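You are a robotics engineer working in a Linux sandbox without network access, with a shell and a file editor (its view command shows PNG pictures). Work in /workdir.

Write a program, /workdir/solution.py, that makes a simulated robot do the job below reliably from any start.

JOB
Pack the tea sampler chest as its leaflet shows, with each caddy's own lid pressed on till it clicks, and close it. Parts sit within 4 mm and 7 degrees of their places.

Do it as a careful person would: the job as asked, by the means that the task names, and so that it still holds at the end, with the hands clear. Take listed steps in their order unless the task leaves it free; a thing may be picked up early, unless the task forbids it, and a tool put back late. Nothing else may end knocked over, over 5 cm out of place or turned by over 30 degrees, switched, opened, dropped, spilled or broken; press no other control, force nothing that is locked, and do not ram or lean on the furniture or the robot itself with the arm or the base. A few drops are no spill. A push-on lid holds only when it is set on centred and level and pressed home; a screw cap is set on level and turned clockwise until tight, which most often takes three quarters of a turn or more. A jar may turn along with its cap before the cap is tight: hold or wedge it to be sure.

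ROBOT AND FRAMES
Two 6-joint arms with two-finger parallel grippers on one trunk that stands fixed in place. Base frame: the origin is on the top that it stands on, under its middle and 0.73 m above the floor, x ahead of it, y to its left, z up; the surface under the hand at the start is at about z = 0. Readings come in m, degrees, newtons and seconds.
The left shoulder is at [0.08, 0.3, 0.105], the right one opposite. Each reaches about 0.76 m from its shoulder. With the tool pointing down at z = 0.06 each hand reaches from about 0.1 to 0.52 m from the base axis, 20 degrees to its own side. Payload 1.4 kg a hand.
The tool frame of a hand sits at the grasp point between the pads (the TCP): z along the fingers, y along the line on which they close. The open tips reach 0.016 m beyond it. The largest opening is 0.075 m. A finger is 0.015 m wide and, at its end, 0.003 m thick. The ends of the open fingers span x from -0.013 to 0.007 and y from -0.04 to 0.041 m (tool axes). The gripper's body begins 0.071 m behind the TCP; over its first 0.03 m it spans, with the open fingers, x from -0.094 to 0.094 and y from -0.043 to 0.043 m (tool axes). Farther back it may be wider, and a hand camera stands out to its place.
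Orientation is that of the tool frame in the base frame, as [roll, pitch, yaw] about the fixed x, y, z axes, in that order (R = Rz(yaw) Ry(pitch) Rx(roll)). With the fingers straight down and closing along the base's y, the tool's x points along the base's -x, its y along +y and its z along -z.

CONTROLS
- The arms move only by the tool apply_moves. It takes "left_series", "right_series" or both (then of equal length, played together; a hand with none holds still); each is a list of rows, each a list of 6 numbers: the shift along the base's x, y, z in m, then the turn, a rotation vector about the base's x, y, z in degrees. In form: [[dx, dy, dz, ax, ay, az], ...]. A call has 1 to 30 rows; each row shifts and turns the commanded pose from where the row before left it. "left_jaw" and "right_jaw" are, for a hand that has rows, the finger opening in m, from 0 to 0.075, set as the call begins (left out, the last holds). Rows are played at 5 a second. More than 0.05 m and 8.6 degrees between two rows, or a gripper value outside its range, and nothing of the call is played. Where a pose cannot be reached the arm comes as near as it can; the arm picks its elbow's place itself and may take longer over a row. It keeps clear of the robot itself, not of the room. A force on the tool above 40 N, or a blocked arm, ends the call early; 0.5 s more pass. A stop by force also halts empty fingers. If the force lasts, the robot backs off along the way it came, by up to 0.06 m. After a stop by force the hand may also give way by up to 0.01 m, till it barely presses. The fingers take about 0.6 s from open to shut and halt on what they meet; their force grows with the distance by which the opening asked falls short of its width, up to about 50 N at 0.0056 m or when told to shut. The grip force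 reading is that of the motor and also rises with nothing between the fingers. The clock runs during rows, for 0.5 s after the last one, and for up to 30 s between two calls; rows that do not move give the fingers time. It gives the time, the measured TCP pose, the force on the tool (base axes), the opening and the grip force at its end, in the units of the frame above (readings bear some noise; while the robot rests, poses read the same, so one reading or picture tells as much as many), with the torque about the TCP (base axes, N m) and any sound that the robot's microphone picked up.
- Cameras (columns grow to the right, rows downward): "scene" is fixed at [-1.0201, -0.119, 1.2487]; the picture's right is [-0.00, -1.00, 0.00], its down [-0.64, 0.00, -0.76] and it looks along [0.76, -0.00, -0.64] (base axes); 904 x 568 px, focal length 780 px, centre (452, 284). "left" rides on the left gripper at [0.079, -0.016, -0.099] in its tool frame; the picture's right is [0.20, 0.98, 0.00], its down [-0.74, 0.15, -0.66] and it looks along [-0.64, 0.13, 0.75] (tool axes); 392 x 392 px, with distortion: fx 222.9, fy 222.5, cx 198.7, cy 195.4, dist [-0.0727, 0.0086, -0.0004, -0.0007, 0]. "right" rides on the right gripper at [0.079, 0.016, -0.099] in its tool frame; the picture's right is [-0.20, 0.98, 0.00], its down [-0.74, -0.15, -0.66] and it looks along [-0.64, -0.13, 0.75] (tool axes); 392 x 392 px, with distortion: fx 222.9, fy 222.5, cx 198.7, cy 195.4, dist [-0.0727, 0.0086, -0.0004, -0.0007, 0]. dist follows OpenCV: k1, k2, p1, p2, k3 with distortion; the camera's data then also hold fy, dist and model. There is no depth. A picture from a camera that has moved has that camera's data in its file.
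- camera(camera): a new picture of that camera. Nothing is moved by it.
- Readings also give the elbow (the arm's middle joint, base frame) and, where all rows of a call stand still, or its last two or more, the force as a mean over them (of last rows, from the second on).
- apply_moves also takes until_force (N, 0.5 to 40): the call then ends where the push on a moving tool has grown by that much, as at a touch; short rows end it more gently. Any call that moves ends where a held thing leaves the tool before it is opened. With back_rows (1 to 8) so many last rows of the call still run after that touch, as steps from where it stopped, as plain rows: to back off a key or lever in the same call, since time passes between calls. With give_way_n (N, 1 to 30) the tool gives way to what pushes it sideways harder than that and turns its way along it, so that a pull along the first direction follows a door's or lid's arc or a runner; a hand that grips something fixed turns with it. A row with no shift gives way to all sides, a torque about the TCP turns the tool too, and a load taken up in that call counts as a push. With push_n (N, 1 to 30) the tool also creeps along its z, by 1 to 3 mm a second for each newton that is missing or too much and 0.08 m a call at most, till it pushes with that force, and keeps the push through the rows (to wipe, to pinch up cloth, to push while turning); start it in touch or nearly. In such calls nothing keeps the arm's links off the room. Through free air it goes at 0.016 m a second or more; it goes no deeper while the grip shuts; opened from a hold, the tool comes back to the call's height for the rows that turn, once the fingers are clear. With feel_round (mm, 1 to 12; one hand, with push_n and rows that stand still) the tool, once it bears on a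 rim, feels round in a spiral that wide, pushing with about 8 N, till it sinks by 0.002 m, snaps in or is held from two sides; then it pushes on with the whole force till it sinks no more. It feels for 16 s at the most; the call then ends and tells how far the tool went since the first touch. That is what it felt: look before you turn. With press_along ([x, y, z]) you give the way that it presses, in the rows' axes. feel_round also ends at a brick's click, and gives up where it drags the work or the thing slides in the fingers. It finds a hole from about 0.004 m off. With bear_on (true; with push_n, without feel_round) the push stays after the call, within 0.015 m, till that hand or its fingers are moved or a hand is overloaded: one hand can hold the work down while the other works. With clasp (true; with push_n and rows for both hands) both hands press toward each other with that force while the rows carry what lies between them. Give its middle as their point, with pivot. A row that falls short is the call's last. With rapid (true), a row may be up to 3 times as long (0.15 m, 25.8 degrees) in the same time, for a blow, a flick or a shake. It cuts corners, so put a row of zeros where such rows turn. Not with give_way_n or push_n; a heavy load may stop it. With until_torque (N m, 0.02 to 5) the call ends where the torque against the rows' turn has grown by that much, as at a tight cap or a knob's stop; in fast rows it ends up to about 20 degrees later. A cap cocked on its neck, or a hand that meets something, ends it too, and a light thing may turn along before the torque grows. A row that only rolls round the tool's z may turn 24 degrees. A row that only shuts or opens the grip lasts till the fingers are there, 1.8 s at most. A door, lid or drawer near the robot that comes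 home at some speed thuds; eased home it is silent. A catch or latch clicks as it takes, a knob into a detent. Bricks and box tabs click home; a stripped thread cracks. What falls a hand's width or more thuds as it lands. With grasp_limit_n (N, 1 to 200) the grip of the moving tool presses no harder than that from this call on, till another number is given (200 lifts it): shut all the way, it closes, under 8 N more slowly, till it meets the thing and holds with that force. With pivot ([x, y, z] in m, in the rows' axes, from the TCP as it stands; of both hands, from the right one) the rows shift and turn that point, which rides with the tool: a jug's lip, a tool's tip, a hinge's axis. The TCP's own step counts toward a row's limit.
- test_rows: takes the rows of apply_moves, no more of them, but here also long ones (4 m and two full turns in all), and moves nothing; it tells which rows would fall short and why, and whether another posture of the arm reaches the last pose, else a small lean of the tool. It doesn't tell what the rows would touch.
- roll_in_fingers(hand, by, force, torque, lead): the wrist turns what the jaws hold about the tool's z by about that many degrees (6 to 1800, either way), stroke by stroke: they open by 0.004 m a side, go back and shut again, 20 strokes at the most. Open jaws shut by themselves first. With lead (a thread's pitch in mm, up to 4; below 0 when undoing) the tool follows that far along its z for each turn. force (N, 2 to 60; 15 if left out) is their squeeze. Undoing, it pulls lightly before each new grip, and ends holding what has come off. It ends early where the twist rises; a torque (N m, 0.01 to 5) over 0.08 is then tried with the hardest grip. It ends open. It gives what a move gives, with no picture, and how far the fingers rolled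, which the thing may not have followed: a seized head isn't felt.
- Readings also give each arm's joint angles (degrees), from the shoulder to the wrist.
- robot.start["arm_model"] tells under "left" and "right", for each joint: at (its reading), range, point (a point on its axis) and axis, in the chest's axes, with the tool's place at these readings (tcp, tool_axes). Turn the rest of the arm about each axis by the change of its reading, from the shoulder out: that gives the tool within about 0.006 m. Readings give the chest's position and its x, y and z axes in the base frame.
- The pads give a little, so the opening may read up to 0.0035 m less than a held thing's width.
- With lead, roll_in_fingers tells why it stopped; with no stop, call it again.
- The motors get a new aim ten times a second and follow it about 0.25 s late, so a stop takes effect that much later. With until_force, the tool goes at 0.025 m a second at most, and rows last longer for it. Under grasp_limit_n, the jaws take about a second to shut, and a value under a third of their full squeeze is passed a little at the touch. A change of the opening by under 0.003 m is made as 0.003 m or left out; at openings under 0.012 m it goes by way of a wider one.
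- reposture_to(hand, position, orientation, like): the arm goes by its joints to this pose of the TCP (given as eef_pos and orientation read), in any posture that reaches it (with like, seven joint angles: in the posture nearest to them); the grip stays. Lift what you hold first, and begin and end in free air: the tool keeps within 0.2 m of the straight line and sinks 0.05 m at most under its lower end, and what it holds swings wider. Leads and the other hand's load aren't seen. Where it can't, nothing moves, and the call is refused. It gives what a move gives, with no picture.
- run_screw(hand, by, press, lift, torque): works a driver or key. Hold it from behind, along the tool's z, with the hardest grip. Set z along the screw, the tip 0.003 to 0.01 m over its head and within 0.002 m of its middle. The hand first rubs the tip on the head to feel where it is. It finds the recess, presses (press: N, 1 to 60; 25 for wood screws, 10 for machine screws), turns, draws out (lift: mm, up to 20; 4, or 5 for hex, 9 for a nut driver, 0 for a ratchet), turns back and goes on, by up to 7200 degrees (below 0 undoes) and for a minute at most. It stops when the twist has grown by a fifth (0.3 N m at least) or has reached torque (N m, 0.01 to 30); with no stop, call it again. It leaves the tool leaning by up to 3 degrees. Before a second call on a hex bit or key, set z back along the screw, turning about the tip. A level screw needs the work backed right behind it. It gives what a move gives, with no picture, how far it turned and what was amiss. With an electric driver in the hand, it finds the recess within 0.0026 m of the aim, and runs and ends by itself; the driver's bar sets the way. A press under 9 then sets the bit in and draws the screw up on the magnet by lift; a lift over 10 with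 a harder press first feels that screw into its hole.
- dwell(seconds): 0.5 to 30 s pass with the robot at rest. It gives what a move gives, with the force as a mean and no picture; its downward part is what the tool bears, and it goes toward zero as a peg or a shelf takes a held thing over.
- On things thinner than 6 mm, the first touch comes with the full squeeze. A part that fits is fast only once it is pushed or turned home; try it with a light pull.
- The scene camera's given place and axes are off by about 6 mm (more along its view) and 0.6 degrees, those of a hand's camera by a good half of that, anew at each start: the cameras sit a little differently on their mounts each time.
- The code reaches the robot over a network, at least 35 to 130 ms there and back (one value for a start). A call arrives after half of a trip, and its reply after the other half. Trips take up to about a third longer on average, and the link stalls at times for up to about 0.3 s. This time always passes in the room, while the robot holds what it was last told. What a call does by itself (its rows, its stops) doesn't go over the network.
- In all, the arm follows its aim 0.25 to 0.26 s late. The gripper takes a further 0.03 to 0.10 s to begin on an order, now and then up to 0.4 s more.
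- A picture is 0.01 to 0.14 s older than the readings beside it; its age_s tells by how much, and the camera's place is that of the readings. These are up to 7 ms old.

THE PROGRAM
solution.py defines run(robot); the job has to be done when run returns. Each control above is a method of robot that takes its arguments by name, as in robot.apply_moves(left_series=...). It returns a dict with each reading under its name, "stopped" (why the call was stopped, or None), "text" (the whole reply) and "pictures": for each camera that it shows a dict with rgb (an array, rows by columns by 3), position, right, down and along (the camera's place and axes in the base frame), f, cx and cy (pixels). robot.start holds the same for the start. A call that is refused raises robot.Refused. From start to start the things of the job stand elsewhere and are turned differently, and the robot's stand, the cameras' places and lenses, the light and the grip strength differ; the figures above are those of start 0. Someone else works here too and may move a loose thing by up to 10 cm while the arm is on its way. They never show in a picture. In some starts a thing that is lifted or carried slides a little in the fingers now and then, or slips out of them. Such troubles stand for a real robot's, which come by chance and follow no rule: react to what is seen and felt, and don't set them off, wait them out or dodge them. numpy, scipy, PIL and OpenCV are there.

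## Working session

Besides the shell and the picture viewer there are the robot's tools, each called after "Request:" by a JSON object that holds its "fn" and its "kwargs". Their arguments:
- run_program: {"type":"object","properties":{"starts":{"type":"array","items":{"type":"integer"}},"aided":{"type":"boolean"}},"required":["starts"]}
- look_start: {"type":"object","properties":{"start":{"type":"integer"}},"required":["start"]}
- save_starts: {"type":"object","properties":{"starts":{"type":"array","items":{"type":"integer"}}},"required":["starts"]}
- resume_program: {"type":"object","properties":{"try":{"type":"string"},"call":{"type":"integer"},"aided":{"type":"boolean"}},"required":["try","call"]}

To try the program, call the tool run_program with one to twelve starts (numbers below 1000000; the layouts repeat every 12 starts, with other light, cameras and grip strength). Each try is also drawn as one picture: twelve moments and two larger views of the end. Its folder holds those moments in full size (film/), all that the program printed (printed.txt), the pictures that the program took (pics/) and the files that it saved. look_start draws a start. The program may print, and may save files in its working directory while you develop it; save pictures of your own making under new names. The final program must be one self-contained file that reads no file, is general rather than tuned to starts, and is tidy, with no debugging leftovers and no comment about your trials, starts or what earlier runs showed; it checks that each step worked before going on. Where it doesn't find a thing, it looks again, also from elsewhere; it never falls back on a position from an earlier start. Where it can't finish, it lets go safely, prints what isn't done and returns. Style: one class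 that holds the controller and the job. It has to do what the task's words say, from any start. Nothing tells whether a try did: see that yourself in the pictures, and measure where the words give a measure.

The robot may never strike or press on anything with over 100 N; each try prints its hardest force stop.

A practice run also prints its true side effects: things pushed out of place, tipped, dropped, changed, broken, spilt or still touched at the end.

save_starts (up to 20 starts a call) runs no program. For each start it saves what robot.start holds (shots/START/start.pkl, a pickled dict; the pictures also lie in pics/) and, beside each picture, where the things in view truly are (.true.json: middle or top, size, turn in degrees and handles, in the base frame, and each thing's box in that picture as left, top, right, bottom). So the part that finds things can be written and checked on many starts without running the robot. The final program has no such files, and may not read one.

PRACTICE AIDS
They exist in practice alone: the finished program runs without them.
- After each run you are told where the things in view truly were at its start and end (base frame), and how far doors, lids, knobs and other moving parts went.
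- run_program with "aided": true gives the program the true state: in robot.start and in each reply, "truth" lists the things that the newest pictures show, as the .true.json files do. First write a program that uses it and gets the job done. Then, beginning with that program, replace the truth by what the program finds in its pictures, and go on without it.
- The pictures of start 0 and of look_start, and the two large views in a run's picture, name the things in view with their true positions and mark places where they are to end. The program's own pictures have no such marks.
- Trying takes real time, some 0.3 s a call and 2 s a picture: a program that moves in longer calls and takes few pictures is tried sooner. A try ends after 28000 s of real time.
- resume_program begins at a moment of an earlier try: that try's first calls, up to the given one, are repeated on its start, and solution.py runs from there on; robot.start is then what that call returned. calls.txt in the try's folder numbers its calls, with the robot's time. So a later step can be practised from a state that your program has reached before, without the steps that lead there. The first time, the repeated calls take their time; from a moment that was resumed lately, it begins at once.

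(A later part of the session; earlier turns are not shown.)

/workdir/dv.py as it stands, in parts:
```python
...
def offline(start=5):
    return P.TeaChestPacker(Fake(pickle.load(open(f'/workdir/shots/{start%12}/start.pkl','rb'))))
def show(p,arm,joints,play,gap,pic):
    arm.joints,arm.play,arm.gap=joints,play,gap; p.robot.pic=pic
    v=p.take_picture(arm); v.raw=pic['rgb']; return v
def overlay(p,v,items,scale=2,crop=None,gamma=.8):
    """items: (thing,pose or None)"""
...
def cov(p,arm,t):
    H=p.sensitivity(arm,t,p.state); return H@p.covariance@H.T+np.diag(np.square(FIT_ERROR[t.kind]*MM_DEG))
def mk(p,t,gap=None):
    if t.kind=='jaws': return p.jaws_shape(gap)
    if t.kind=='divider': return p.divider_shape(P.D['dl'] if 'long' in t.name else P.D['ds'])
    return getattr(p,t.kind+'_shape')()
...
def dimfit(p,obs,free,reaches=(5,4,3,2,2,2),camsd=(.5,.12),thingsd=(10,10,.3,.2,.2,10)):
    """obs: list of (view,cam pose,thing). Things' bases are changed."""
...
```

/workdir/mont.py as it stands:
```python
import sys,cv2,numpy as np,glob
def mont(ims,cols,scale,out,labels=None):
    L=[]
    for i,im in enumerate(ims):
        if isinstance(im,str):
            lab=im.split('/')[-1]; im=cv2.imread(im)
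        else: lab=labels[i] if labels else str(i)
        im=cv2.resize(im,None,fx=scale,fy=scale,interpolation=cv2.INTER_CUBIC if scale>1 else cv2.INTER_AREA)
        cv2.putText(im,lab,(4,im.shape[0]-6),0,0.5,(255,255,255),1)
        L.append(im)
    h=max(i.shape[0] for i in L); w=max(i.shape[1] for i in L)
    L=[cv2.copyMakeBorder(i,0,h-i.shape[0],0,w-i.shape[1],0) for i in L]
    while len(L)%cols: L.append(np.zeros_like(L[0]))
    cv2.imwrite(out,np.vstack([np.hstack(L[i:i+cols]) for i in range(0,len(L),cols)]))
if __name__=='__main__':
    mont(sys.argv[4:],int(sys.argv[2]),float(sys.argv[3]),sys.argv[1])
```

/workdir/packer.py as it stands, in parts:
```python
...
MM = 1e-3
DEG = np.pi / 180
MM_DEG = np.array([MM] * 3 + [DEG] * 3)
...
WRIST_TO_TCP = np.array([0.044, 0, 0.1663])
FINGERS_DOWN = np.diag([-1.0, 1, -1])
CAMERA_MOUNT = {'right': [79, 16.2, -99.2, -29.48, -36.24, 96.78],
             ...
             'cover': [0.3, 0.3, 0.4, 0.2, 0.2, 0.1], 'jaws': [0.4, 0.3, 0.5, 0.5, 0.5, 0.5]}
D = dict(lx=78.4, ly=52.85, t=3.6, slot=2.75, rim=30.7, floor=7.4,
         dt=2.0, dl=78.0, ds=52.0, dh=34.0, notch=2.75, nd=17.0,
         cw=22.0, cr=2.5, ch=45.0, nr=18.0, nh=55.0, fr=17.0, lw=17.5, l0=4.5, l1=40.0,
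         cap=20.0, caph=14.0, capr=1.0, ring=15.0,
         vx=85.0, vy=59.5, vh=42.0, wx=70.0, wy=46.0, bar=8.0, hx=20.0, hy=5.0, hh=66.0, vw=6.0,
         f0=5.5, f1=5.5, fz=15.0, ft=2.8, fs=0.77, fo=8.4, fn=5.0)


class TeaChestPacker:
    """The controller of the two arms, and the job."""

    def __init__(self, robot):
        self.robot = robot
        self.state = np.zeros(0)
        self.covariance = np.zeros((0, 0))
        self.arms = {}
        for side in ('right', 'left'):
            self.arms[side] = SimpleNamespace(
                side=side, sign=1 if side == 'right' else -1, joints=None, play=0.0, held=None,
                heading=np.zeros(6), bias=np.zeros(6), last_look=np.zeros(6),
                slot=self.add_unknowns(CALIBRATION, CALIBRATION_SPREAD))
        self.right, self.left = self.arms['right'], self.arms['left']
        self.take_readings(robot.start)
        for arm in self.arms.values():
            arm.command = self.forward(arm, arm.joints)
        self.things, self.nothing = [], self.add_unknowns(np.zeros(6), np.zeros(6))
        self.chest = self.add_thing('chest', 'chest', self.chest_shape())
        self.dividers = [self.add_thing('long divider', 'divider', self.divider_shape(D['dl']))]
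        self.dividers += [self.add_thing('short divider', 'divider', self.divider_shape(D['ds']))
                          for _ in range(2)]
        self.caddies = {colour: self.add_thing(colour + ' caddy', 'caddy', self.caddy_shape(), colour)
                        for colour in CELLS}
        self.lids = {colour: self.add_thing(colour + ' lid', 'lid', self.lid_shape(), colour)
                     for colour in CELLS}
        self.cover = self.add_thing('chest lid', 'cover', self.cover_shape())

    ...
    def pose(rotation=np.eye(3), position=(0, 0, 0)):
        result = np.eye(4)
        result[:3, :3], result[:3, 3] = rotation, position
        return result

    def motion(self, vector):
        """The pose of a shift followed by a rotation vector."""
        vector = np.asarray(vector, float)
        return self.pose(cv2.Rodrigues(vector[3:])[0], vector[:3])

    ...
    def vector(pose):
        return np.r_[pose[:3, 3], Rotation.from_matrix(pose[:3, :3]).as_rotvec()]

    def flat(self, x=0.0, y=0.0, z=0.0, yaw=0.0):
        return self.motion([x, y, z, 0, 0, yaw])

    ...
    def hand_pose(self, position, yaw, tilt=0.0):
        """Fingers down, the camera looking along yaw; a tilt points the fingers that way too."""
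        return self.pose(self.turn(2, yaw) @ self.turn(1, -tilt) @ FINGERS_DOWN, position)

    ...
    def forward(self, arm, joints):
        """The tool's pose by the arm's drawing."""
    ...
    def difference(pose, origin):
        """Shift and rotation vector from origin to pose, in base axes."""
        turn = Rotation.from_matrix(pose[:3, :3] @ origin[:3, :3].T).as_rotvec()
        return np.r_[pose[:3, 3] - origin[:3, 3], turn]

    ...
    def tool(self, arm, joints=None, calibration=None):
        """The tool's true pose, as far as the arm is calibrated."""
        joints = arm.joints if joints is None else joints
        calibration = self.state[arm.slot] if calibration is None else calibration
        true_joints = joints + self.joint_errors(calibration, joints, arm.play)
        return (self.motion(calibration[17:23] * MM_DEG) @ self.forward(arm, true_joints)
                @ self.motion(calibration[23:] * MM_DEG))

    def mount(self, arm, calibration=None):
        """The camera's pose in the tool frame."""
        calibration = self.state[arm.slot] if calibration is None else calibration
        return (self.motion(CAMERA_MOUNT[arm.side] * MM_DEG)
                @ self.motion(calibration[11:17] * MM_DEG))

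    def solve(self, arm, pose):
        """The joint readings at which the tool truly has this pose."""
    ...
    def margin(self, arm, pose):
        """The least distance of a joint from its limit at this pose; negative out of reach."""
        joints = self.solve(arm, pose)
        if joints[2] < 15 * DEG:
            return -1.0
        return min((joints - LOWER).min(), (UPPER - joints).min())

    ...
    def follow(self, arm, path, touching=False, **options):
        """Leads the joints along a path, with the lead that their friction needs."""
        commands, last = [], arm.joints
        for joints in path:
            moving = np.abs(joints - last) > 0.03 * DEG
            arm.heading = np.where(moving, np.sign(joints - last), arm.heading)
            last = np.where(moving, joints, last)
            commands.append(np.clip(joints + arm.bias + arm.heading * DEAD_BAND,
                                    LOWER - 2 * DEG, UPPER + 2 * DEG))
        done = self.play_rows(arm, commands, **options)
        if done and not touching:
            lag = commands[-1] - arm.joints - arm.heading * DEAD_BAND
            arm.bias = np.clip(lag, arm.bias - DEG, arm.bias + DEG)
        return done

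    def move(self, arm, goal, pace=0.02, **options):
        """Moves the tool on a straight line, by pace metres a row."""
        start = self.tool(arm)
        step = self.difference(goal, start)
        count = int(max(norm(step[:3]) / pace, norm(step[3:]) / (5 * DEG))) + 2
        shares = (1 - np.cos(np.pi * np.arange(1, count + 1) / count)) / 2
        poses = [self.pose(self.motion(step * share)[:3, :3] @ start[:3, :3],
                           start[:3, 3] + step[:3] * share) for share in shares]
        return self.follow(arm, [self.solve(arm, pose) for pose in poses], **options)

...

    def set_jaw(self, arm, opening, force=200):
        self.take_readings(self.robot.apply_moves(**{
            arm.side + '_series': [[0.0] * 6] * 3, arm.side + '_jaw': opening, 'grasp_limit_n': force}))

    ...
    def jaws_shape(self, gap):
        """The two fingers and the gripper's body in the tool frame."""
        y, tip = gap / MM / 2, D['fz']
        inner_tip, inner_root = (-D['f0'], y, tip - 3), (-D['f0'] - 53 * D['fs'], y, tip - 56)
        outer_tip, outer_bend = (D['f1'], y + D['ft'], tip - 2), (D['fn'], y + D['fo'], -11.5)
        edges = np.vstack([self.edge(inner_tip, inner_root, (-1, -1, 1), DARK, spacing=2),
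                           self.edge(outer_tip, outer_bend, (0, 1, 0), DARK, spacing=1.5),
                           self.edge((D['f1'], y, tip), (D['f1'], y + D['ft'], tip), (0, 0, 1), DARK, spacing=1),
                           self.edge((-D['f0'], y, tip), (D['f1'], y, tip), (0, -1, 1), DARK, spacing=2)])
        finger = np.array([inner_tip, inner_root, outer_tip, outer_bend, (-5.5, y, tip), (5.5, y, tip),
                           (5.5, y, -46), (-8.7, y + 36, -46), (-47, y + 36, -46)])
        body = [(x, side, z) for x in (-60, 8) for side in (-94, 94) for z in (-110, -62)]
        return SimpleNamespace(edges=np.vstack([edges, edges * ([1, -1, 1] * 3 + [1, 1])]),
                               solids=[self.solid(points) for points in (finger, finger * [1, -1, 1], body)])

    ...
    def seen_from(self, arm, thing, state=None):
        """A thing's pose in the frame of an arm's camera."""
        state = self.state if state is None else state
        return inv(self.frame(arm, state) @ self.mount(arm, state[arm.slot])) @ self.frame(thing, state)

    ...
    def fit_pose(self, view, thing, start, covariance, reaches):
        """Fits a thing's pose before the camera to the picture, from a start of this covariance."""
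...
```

View /workdir/v/a.png

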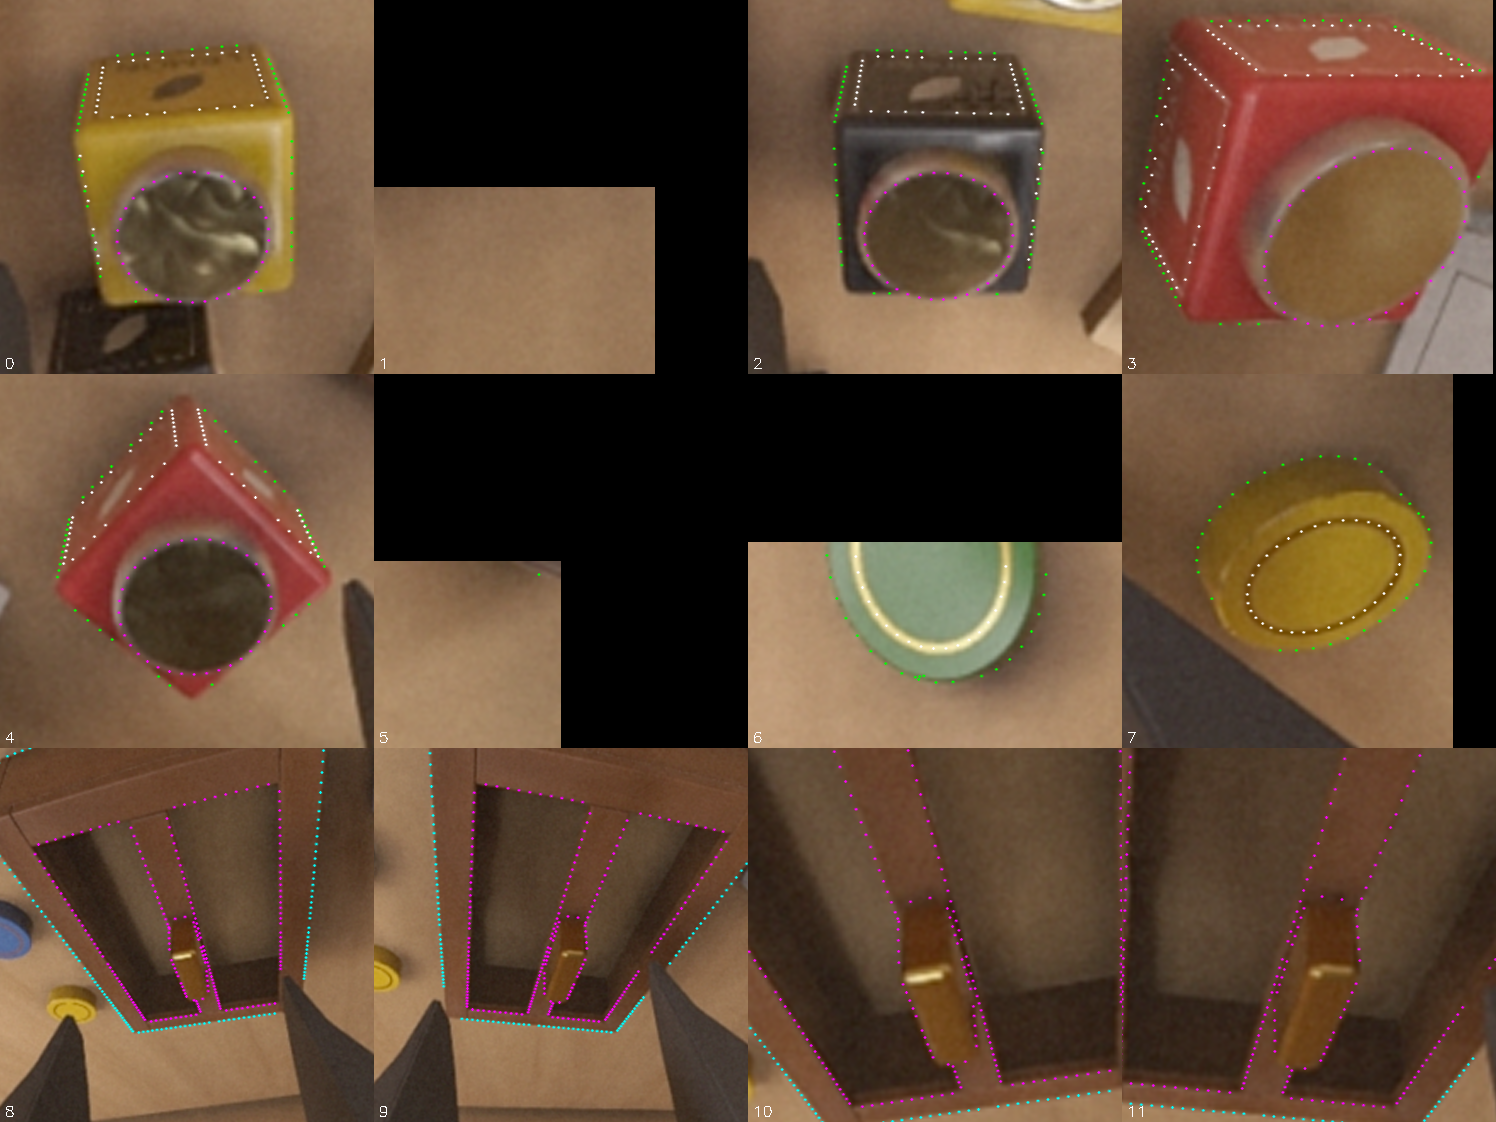

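```bash
cd /workdir && python3 - <<'EOF'
s=open('packer.py').read()
a=s.index("D = dict("); b=s.index("class TeaChestPacker")
s=s[:a]+"""D = dict(lx=78.4, ly=52.85, t=3.6, slot=2.75, rim=30.7, floor=7.4,
         dt=1.95, dl=78.0, ds=52.0, dh=34.0, notch=2.75, nd=17.0,
         cw=21.9, cr=3.0, ch=46.5, nr=17.0, nh=55.3, fr=15.4, lw=17.6, l0=6.0, l1=41.0,
         cap=20.0, caph=13.7, capr=1.0, ring=14.2,
         vx=85.0, vy=59.5, vh=44.0, wx=71.3, wy=45.7, bar=6.8, hx=20.0, hy=5.5, hh=66.0, vw=6.0,
         f0=5.5, f1=5.5, fz=15.0, ft=2.8, fs=0.77, fo=8.4, fn=5.0, fg=0.0)


"""+s[b:]
s=s.replace("y, tip = gap / MM / 2, D['fz']","y, tip = gap / MM / 2 + D['fg'], D['fz']")
open('packer.py','w').write(s)
EOF
cat > t16.py <<'EOF'
from dv import *
log,tr=pickle.load(open('runs/006_start5/log.pkl','rb'))
p=offline(5); a=p.right
p.state,p.covariance=pickle.load(open('cal5.pkl','rb'))
obs=[]; J=None
for i in (27,29,31,34,35,36):
    v=show(p,a,*log[i][1:]); v.gap=a.gap
    if J is None: J=v.jaws; J.parent=None
    v.jaws=J; v.obst={id(J):[]}; v.C=p.mount(a); obs.append((v,v.C,J)); print(a.gap)
out=dimfit(p,obs,['f0','f1','fz','ft','fs','fo','fg'],reaches=(3,2,2,2),camsd=(.01,.01),thingsd=(.01,2,2,.01,.01,.01))
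print(p.vector(p.mount(a)@out[0][2])/MM_DEG)
ims=[]
for v,t,M in out[2:]:
    t.shape=mk(p,t,v.gap); im=overlay(p,v,[(t,M)],4,gamma=.6); ims.append(im[560:1000,480:1280])
mont(ims,2,1,'v/a.png')
EOF
python3 t16.py
```

```text
0.075
0.075
0.075
0.045
0.02
0.0
{'f0': (10.47, 0.55), 'f1': (5.94, 0.31), 'fz': (15.26, 1.67), 'ft': (3.0, 0.18), 'fs': (0.7, 0.02), 'fo': (8.07, 0.35), 'fg': (0.26, 0.11)} mad 0.24
[ 0.   -0.02 -0.5   0.    0.   -0.  ]
```

View /workdir/v/a.png

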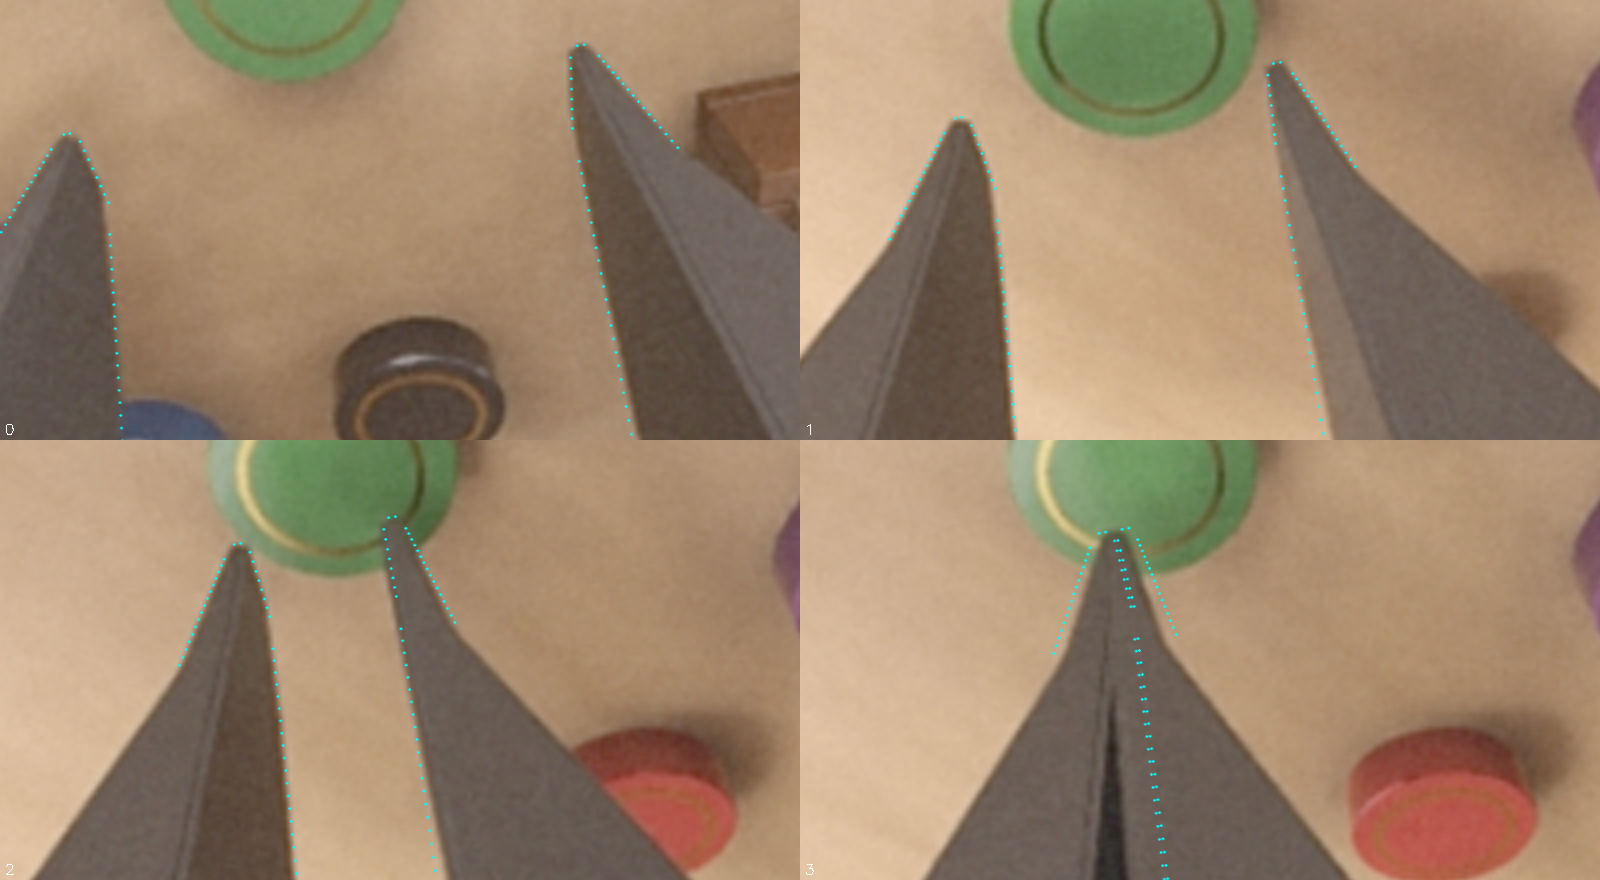

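```bash
cd /workdir && sed -i "s/(-D\['f0'\] - 53 \* D\['fs'\], y, tip - 56)/(-D['f0'] - 53 * D['fs'], y + D['fi'], tip - 56)/; s/f0=5.5, f1=5.5, fz=15.0, ft=2.8, fs=0.77, fo=8.4, fn=5.0, fg=0.0/f0=9.0, f1=5.9, fz=15.0, ft=2.8, fs=0.72, fo=8.2, fn=5.0, fg=0.0, fi=1.5/" packer.py && sed -i "s/(27,29,31,34,35,36)/(27,29,31,34,35)/; s/'fo','fg'\]/'fo','fg','fi']/; s/out\[2:\]/out[3:]/; s/'fz',//" t16.py && python3 t16.py
```

```text
0.075
0.075
0.075
0.045
0.02
{'f0': (8.76, 0.54), 'f1': (7.06, 0.28), 'ft': (3.38, 0.18), 'fs': (0.95, 0.03), 'fo': (9.25, 0.22), 'fg': (-0.56, 0.12), 'fi': (3.58, 0.23)} mad 0.15
[ 0.    0.08 -2.3   0.    0.   -0.  ]
```

View /workdir/v/a.png

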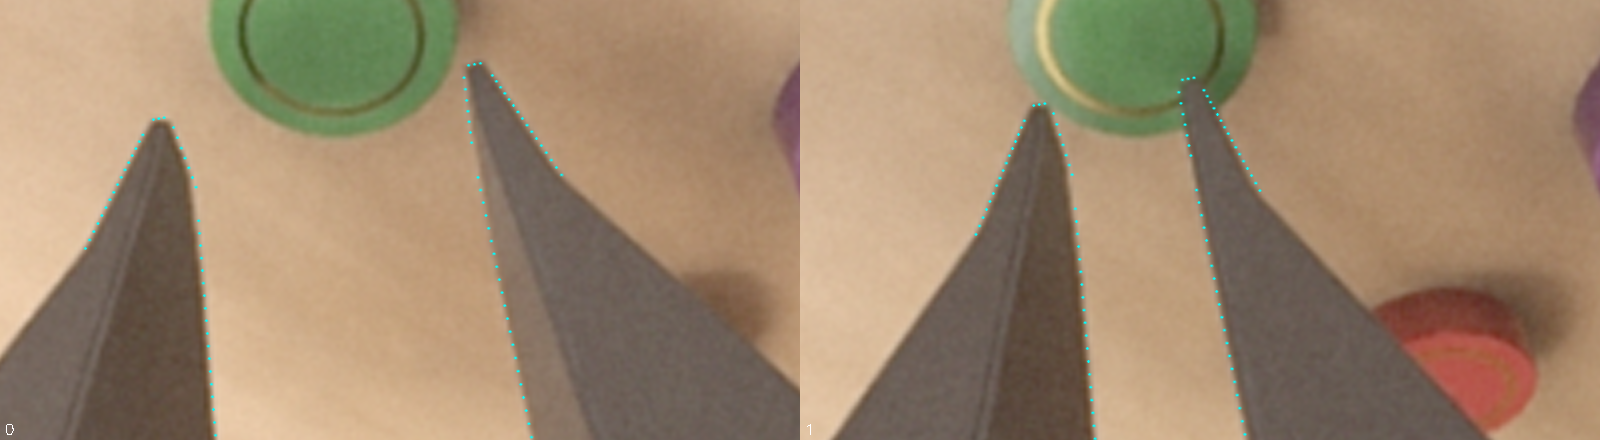

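```bash
cd /workdir && sed -i "s/f0=9.0, f1=5.9, fz=15.0, ft=2.8, fs=0.72, fo=8.2, fn=5.0, fg=0.0, fi=1.5/f0=8.8, f1=7.0, fz=15.0, ft=3.4, fs=0.95, fo=9.25, fn=5.0, fg=-0.55, fi=3.6/" packer.py && cat > t17.py <<'EOF'
from dv import *
R=[];ims=[]
for s in range(12):
    p=offline(s)
    for a in p.arms.values():
        v=show(p,a,a.joints,0,a.gap,p.robot.start['pictures'][a.side]); M=p.seen_from(a,v.jaws); S=cov(p,a,v.jaws)
        fs=[p.fit_pose(v,v.jaws,M@p.motion(d*MM_DEG),S,(12,8,5,3,2,2)) for d in np.c_[[[0,0,0],[4,0,0],[-4,0,0],[0,4,0],[0,-4,0]],np.zeros((5,3))]]
        f=max(fs,key=lambda f:f.matched); d=p.vector(inv(M)@f.pose)/MM_DEG; R.append(d)
        C=inv(p.forward(a,a.joints))@p.pose(np.c_[tuple(p.robot.start['pictures'][a.side][k] for k in('right','down','along'))],p.robot.start['pictures'][a.side]['position'])
        print(s,a.side,[g.matched for g in fs],round(f.share,2),d[:3],p.vector(C@inv(p.mount(a)))[:3]*1e3)
R=np.array(R); print(R.mean(0),R.std(0))
EOF
python3 t17.py
```

```text
0 right [np.int64(98), np.int64(98), np.int64(98), np.int64(98), np.int64(99)] 0.8 [-3.38  1.23 -0.64] [-0.49 -0.28 -0.25]
0 left [np.int64(102), np.int64(102), np.int64(102), np.int64(63), np.int64(103)] 0.83 [-0.36 -3.77 -0.45] [-0.33 -0.02  0.05]
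1 right [np.int64(118), np.int64(118), np.int64(118), np.int64(118), np.int64(118)] 0.95 [-2.11 -0.08 -1.88] [-0.79  0.86 -0.13]
1 left [np.int64(112), np.int64(112), np.int64(112), np.int64(112), np.int64(112)] 0.9 [-3.57  2.98  1.17] [ 0.2   0.5  -0.05]
2 right [np.int64(117), np.int64(117), np.int64(117), np.int64(117), np.int64(117)] 0.94 [-1.46  1.24  1.3 ] [-1.01  0.87 -0.08]
2 left [np.int64(94), np.int64(95), np.int64(94), np.int64(95), np.int64(94)] 0.77 [-4.7   0.3  -2.17] [ 0.08  0.52 -0.34]
3 right [np.int64(120), np.int64(120), np.int64(120), np.int64(120), np.int64(120)] 0.97 [ 4.38 -2.89 -3.79] [-1.1  -0.54 -0.09]
3 left [np.int64(106), np.int64(106), np.int64(106), np.int64(106), np.int64(106)] 0.85 [-0.73  2.47 -1.62] [-0.31  0.37  0.11]
4 right [np.int64(97), np.int64(97), np.int64(97), np.int64(97), np.int64(97)] 0.78 [-3.53 -1.8   0.53] [ 0.67  0.04 -0.09]
4 left [np.int64(94), np.int64(94), np.int64(94), np.int64(94), np.int64(59)] 0.76 [-7.45  2.62  0.07] [-0.06 -0.86  0.21]
5 right [np.int64(120), np.int64(120), np.int64(120), np.int64(120), np.int64(120)] 0.97 [ 2.32  1.32 -3.26] [-0.51  0.72 -0.3 ]
5 left [np.int64(118), np.int64(118), np.int64(118), np.int64(118), np.int64(118)] 0.95 [ 0.28  1.68 -5.58] [ 0.4   0.41 -0.13]
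6 right [np.int64(110), np.int64(110), np.int64(110), np.int64(110), np.int64(63)] 0.89 [ 0.23  4.65 -4.07] [ 0.67 -0.35 -0.11]
6 left [np.int64(108), np.int64(108), np.int64(108), np.int64(108), np.int64(108)] 0.87 [-0.29  1.08 -0.65] [-0.2  -0.83 -0.31]
7 right [np.int64(99), np.int64(99), np.int64(99), np.int64(99), np.int64(99)] 0.8 [-2.46  2.59 -4.5 ] [-1.03  0.93 -0.13]
7 left [np.int64(109), np.int64(110), np.int64(110), np.int64(110), np.int64(110)] 0.89 [ 1.66 -0.32  0.91] [ 0.27  0.34 -0.15]
8 right [np.int64(111), np.int64(112), np.int64(112), np.int64(111), np.int64(112)] 0.9 [-5.59  0.22  0.54] [ 0.7  -0.21 -0.11]
8 left [np.int64(107), np.int64(107), np.int64(108), np.int64(108), np.int64(108)] 0.87 [-1.55  0.88 -0.31] [-0.14 -0.68 -0.16]
9 right [np.int64(114), np.int64(113), np.int64(114), np.int64(114), np.int64(113)] 0.92 [ 3.31 -1.1  -2.76] [-0.37 -0.38 -0.23]
9 left [np.int64(109), np.int64(109), np.int64(109), np.int64(109), np.int64(109)] 0.88 [ 3.74  1.78 -1.72] [-0.74 -0.06 -0.13]
10 right [np.int64(110), np.int64(110), np.int64(110), np.int64(110), np.int64(110)] 0.89 [ 2.06  3.13 -2.02] [ 0.34 -0.46 -0.37]
10 left [np.int64(109), np.int64(109), np.int64(109), np.int64(109), np.int64(109)] 0.88 [-1.41  1.79 -1.9 ] [-0.51 -0.38  0.06]
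11 right [np.int64(85), np.int64(85), np.int64(85), np.int64(85), np.int64(85)] 0.69 [-0.61 -0.71 -0.87] [ 0.87  0.02 -0.17]
11 left [np.int64(88), np.int64(88), np.int64(88), np.int64(88), np.int64(58)] 0.71 [-1.2   4.83  2.84] [ 0.2  -0.85 -0.3 ]
[-0.93  1.01 -1.29  0.   -0.13  0.01] [2.89 2.07 2.01 0.35 0.23 0.22]
```

```bash
cd /workdir
df -h /workdir | tail -1; sed -n 1,12p runs/006_start5/calls.txt | cut -c1-150; python3 - <<'EOF'
from dv import *
p=offline(0); a=p.right
for yaw in (0,90):
  print('yaw',yaw)
  for z in (.02,.06,.1,.13,.15,.17,.19):
    print(z,[int(p.margin(a,p.hand_pose([.06+r,-.3,z],yaw*DEG))/DEG) for r in np.arange(.08,.54,.03)])
print(np.arange(.08,.54,.03))
q0=p.solve(a,p.hand_pose([.2,-.3,.12],0)); q1=p.solve(a,p.hand_pose([.5,-.3,.12],0))
print([round(p.forward(a,q0+(q1-q0)*s)[2,3],3) for s in np.linspace(0,1,6)])
import json,glob
for s in range(12):
    d={}
    for f in glob.glob(f'shots/{s}/pics/*.true.json'):
        j=json.load(open(f)); L=j if isinstance(j,list) else j.get('things',j)
        for t in L: d[t['name']+str(t['centre'][0]) if 'short' in t['name'] else t['name']]=t
    f=lambda t:'%d/%d'%(100*np.hypot(t['centre'][0]-.06,t['centre'][1]+.3),np.degrees(np.arctan2(t['centre'][1]+.3,t['centre'][0]-.06)))
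    print(s,'|'.join(' '.join(f(t) for k,t in d.items() if g(k)) for g in (lambda k:'sampler chest'==k,lambda k:'divider' in k,lambda k:k.endswith('caddy'),lambda k:'caddy lid' in k,lambda k:'glazed' in k)))
EOF
```

```text
/dev/vda        252G  1.6G   80G   2% /
1 2.0 s apply_moves
2 4.0 s apply_moves
3 5.2 s apply_moves
4 8.8 s apply_moves
5 8.8 s camera
6 12.1 s apply_moves
7 12.1 s camera
8 17.7 s apply_moves
9 17.8 s camera
10 21.0 s apply_moves
11 21.1 s camera
12 26.7 s apply_moves
yaw 0
0.02 [18, 22, 28, 33, 34, 34, 33, 31, 29, 26, 22, 16, 9, -57, -57, -57]
0.06 [14, 19, 22, 24, 25, 25, 24, 22, 20, 17, 13, 8, 0, -57, -57, -57]
0.1 [5, 9, 12, 14, 15, 15, 15, 14, 12, 9, 4, -1, -57, -57, -57, -57]
0.13 [0, 2, 5, 7, 8, 9, 8, 7, 5, 1, -2, -12, -57, -57, -57, -57]
0.15 [-4, -1, 1, 3, 4, 4, 4, 2, 0, -3, -8, -57, -57, -57, -57, -57]
0.17 [-8, -5, -3, -1, 0, 0, 0, -2, -4, -8, -16, -57, -57, -57, -57, -57]
0.19 [-12, -9, -7, -5, -4, -4, -5, -7, -10, -15, -57, -57, -57, -57, -57, -57]
yaw 90
0.02 [14, 17, 21, 26, 31, 34, 33, 32, 31, 30, 27, 23, 19, 12, 2, -57]
0.06 [8, 14, 18, 21, 23, 24, 25, 24, 23, 21, 19, 15, 10, 3, -57, -57]
0.1 [0, 4, 8, 11, 14, 15, 15, 15, 14, 12, 10, 6, 1, -9, -57, -57]
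0.13 [-5, -1, 2, 5, 7, 8, 9, 8, 7, 6, 3, 0, -7, -57, -57, -57]
0.15 [-9, -5, -2, 0, 2, 3, 4, 4, 3, 1, -1, -6, -15, -57, -57, -57]
0.17 [-13, -9, -6, -3, -1, 0, 0, 0, -1, -3, -6, -12, -57, -57, -57, -57]
0.19 [-16, -13, -10, -7, -6, -5, -4, -5, -6, -8, -12, -21, -57, -57, -57, -57]
[0.08 0.11 0.14 0.17 0.2  0.23 0.26 0.29 0.32 0.35 0.38 0.41 0.44 0.47 0.5  0.53]
[np.float64(0.118), np.float64(0.157), np.float64(0.174), np.float64(0.171), np.float64(0.149), np.float64(0.112)]
0 39/37|20/59 13/60 17/59|50/65 29/64 61/67 35/81 50/54 42/71|28/-8 42/-7 33/9 43/4 36/-1|50/13
1 28/15|21/69 14/69 18/69|38/55 29/45 45/63 38/74 39/30 31/62|41/-38 46/-25 28/-28 42/-13 37/-25|51/-2
2 30/20|20/66 14/73 17/69|36/58 27/49 37/83 38/69 39/43 30/67|44/-34 50/-19 22/-29 44/-13 33/-26|56/-4
3 25/4|18/60 12/70 15/64|37/59 29/41 41/72 29/75 37/43 28/57|38/-40 52/-22 22/-31 44/-15 42/-22|55/-1
4 33/25|18/48 12/48 15/48|50/62 26/51 46/73 41/82 43/40 38/69|42/-20 47/-12 23/-13 33/-4 32/-26|53/2
5 28/12|21/57 16/68 18/62|38/55 29/47 48/66 39/74 35/33 31/59|40/-32 50/-20 31/-23 43/-13 40/-21|51/-3
6 32/15|22/60 16/63 19/61|43/55 34/46 49/68 34/77 44/33 33/64|42/-26 51/-23 23/-18 36/-13 49/-11|56/0
7 30/29|18/50 12/58 15/53|46/61 35/54 48/71 39/84 41/42 31/69|43/-25 48/-14 20/-11 44/-6 30/-5|50/5
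8 32/16|23/71 17/80 20/75|37/59 28/48 47/61 41/71 36/43 29/69|34/-32 52/-20 25/-23 44/-13 43/-23|51/-4
9 32/14|20/59 14/68 17/63|44/56 45/31 48/65 33/82 30/48 40/43|37/-25 49/-17 25/-18 49/-8 39/-16|56/1
10 28/18|19/73 13/81 16/76|36/56 27/47 39/68 32/71 35/46 30/61|38/-38 49/-22 24/-10 32/-21 37/-28|51/-4
11 34/30|19/75 13/84 16/79|50/62 31/54 48/72 43/63 40/53 34/68|37/-28 47/-12 30/1 43/-2 35/-12|50/7
```

```bash
cd /workdir && python3 - <<'EOF'
s=open('packer.py').read()
a=s.index("    def move(self, arm, goal"); b=s.index("    def set_jaw(")
s=s[:a]+'''    def line(self, arm, start, goal, pace=0.02):
        """The joints along a straight line between two poses, by pace metres a row."""
        step = self.difference(goal, start)
        count = int(max(norm(step[:3]) / pace, norm(step[3:]) / (5 * DEG))) + 2
        shares = (1 - np.cos(np.pi * np.arange(1, count + 1) / count)) / 2
        return [self.solve(arm, self.pose(self.motion(step * share)[:3, :3] @ start[:3, :3],
                                          start[:3, 3] + step[:3] * share)) for share in shares]

    def swing(self, arm, start, goal):
        """The joints on an even turn between two poses, which takes the tool round the arm's foot."""
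        first, last = self.solve(arm, start), self.solve(arm, goal)
        count = int(max(norm(goal[:3, 3] - start[:3, 3]) / 0.03, abs(last - first).max() / (6 * DEG))) + 2
        shares = np.arange(1, count + 1) / count
        return [first + (last - first) * share for share in (shares + (1 - np.cos(np.pi * shares)) / 2) / 2]

    def move(self, arm, goal, pace=0.02, **options):
        return self.follow(arm, self.line(arm, self.tool(arm), goal, pace), **options)

    def leaned(self, arm, pose):
        """The pose, with the fingers pointed away from the arm's foot as far as the joints need."""
        outward = pose[:2, 3] - arm.foot
        axis = np.array([outward[1], -outward[0], 0]) / norm(outward)
        choices = [self.pose(cv2.Rodrigues(axis * lean * DEG)[0] @ pose[:3, :3], pose[:3, 3])
                   for lean in range(0, 64, 3)]
        return max(choices, key=lambda choice: min(self.margin(arm, choice), 2 * DEG))

    def raised(self, pose, height):
        return self.flat(z=height) @ pose

    def travel(self, arm, goal):
        """Takes the tool up, over all things, and down to a pose."""
        start, path = self.tool(arm), []
        height = TRAVEL_HEIGHT
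        first, last = (self.leaned(arm, self.raised(pose, height - pose[2, 3])) if pose[2, 3] < height - 0.005
                       else pose for pose in (start, goal))
        path += self.line(arm, start, first) if first is not start else []
        path += self.swing(arm, first, last)
        path += self.line(arm, last, goal) if last is not goal else []
        return self.follow(arm, path)

    def post(self, arm, azimuth, radius, height, turn=0):
        """A pose over the table, by its direction (degrees, to the arm's inner side) from the foot."""
        azimuth, turn = arm.sign * azimuth * DEG, arm.sign * turn * DEG
        place = arm.foot + radius * np.array([np.cos(azimuth), np.sin(azimuth)])
        return self.leaned(arm, self.hand_pose([*place, height], azimuth + turn))

'''+s[b:]
s=s.replace("""side=side, sign=1 if side == 'right' else -1, joints=None,""","""side=side, sign=sign, foot=np.array([0.06, -0.3 * sign]), joints=None,""")
s=s.replace("for side in ('right', 'left'):\n            self.arms","for side, sign in (('right', 1), ('left', -1)):\n            self.arms")
s=s.replace("FINGERS_DOWN = np","TRAVEL_HEIGHT = 0.125\nFINGERS_DOWN = np",1)
s=s.replace("arm.bias = np.clip(lag, arm.bias - DEG, arm.bias + DEG)","arm.bias += 0.6 * np.clip(lag - arm.bias, -DEG, DEG)")
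open('packer.py','w').write(s)
EOF
cat > dev.py <<'EOF'
# dev harness: records views, counts calls, checkpoints for resume
import sys,pickle,time,os,copy,traceback,numpy as np,cv2
sys.path.insert(0,'/workdir')
import packer as P
from packer import *
np.set_printoptions(precision=2,suppress=True,linewidth=170)
class Tap:
    def __init__(s,robot): s.r=robot; s.start=robot.start; s.Refused=robot.Refused; s.n=0; s.truth=robot.start.get('truth'); s.log=[]; s.t=0
    def __getattr__(s,name):
        f=getattr(s.r,name)
        def g(**k):
            s.n+=1; r=f(**k); s.truth=r.get('truth') or s.truth; s.t=r.get('t',s.t)
            if 'pictures' in r and r['pictures']: s.pic=r['pictures']
            s.log.append((s.n,name,k,{a:b for a,b in r.items() if a not in('pictures','truth')}))
            if r.get('stopped') or any('hand' in a or 'sound' in a for a in r): print('  #%d'%s.n,r.get('stopped'),{a:b for a,b in r.items() if 'hand' in a or 'sound' in a})
            return r
        return g
def snapshot(p):
    ids={id(t):i for i,t in enumerate(p.things)}
    ref=lambda o:None if o is None else o.side if hasattr(o,'joints') else ids[id(o)]
    return dict(state=p.state.copy(),cov=p.covariance.copy(),
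      things=[{**{k:copy.deepcopy(v) for k,v in vars(t).items() if k not in('shape','parent','home')},'parent':ref(t.parent)} for t in p.things],
      arms={s:{**{k:copy.deepcopy(v) for k,v in vars(a).items() if k!='held'},'held':ref(a.held)} for s,a in p.arms.items()},
      extra={k:copy.deepcopy(v) for k,v in vars(p).items() if k in('posts','table')})
def restore(p,d):
    ref=lambda o:None if o is None else p.arms[o] if isinstance(o,str) else p.things[o]
    p.state,p.covariance=d['state'].copy(),d['cov'].astype(float)
    for t,e in zip(p.things,d['things']): vars(t).update(copy.deepcopy(e)); t.parent=ref(e['parent'])
    for s,e in d['arms'].items(): vars(p.arms[s]).update(copy.deepcopy(e)); p.arms[s].held=ref(e['held'])
    vars(p).update(copy.deepcopy(d['extra']))
class Dev(P.TeaChestPacker):
    def __init__(s,robot):
        s.views=[]; s.marks={}; super().__init__(Tap(robot)); s.t0=time.time()
    def take_picture(s,arm):
        d=snapshot(s); d['cov']=d['cov'].astype(np.float32) if False else d['cov']; v=super().take_picture(arm)
        s.views.append(dict(n=s.robot.n,side=arm.side,snap=d,pic=s.robot.pic[arm.side],truth=s.robot.truth,by=[f.name for f in traceback.extract_stack()[-5:-1]])); v.index=len(s.views)-1
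        return v
    def mark(s,name):
        s.marks[name]=(s.robot.n,snapshot(s)); print('== %s call %d t %.0f real %.0f'%(name,s.robot.n,s.robot.t,time.time()-s.t0))
    def resume(s,run,name):
        n,d=pickle.load(open(f'/workdir/runs/{run}/marks.pkl','rb'))[name]; restore(s,d); s.robot.n=n
    def save(s):
        pickle.dump(s.views,open('views.pkl','wb')); pickle.dump(s.marks,open('marks.pkl','wb')); pickle.dump(s.robot.log,open('log.pkl','wb'))
    def true(s,name):
        return [t for t in s.robot.truth or [] if t['name']==name]
EOF
cat > solution.py <<'EOF'
import sys; sys.path.insert(0,'/workdir')
from dev import *
def run(robot):
    p=Dev(robot); a,l=p.right,p.left
    try:
        chest=[t for t in robot.start['truth'] if t['name']=='sampler chest'][0]['centre']
        p.take_picture(l); p.travel(l,p.post(l,0,.14,.125)); p.travel(l,p.post(l,-20,.13,.12))
        p.take_picture(a)
        for az,r,z in ((-20,.18,.14),(20,.18,.14),(60,.17,.14),(60,.31,.14),(35,.33,.14),(10,.35,.14),(-15,.35,.14),(-38,.33,.14)):
            p.travel(a,p.post(a,az,r,z)); p.take_picture(a)
        d=np.array(chest[:2])-a.foot; az=np.arctan2(d[1],d[0])
        for turn,z in ((-85,.12),(0,.14),(85,.12)):
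            p.travel(a,p.leaned(a,p.hand_pose([*chest[:2],z],az+turn*DEG))); p.take_picture(a)
        p.travel(a,p.post(a,-20,.2,.13))
        for az,r,z in ((20,.17,.13),(60,.17,.14),(55,.3,.14)):
            p.travel(l,p.post(l,az,r,z)); p.take_picture(l)
        p.mark('end')
    finally: p.save()
EOF
```

```text
(no output)
```

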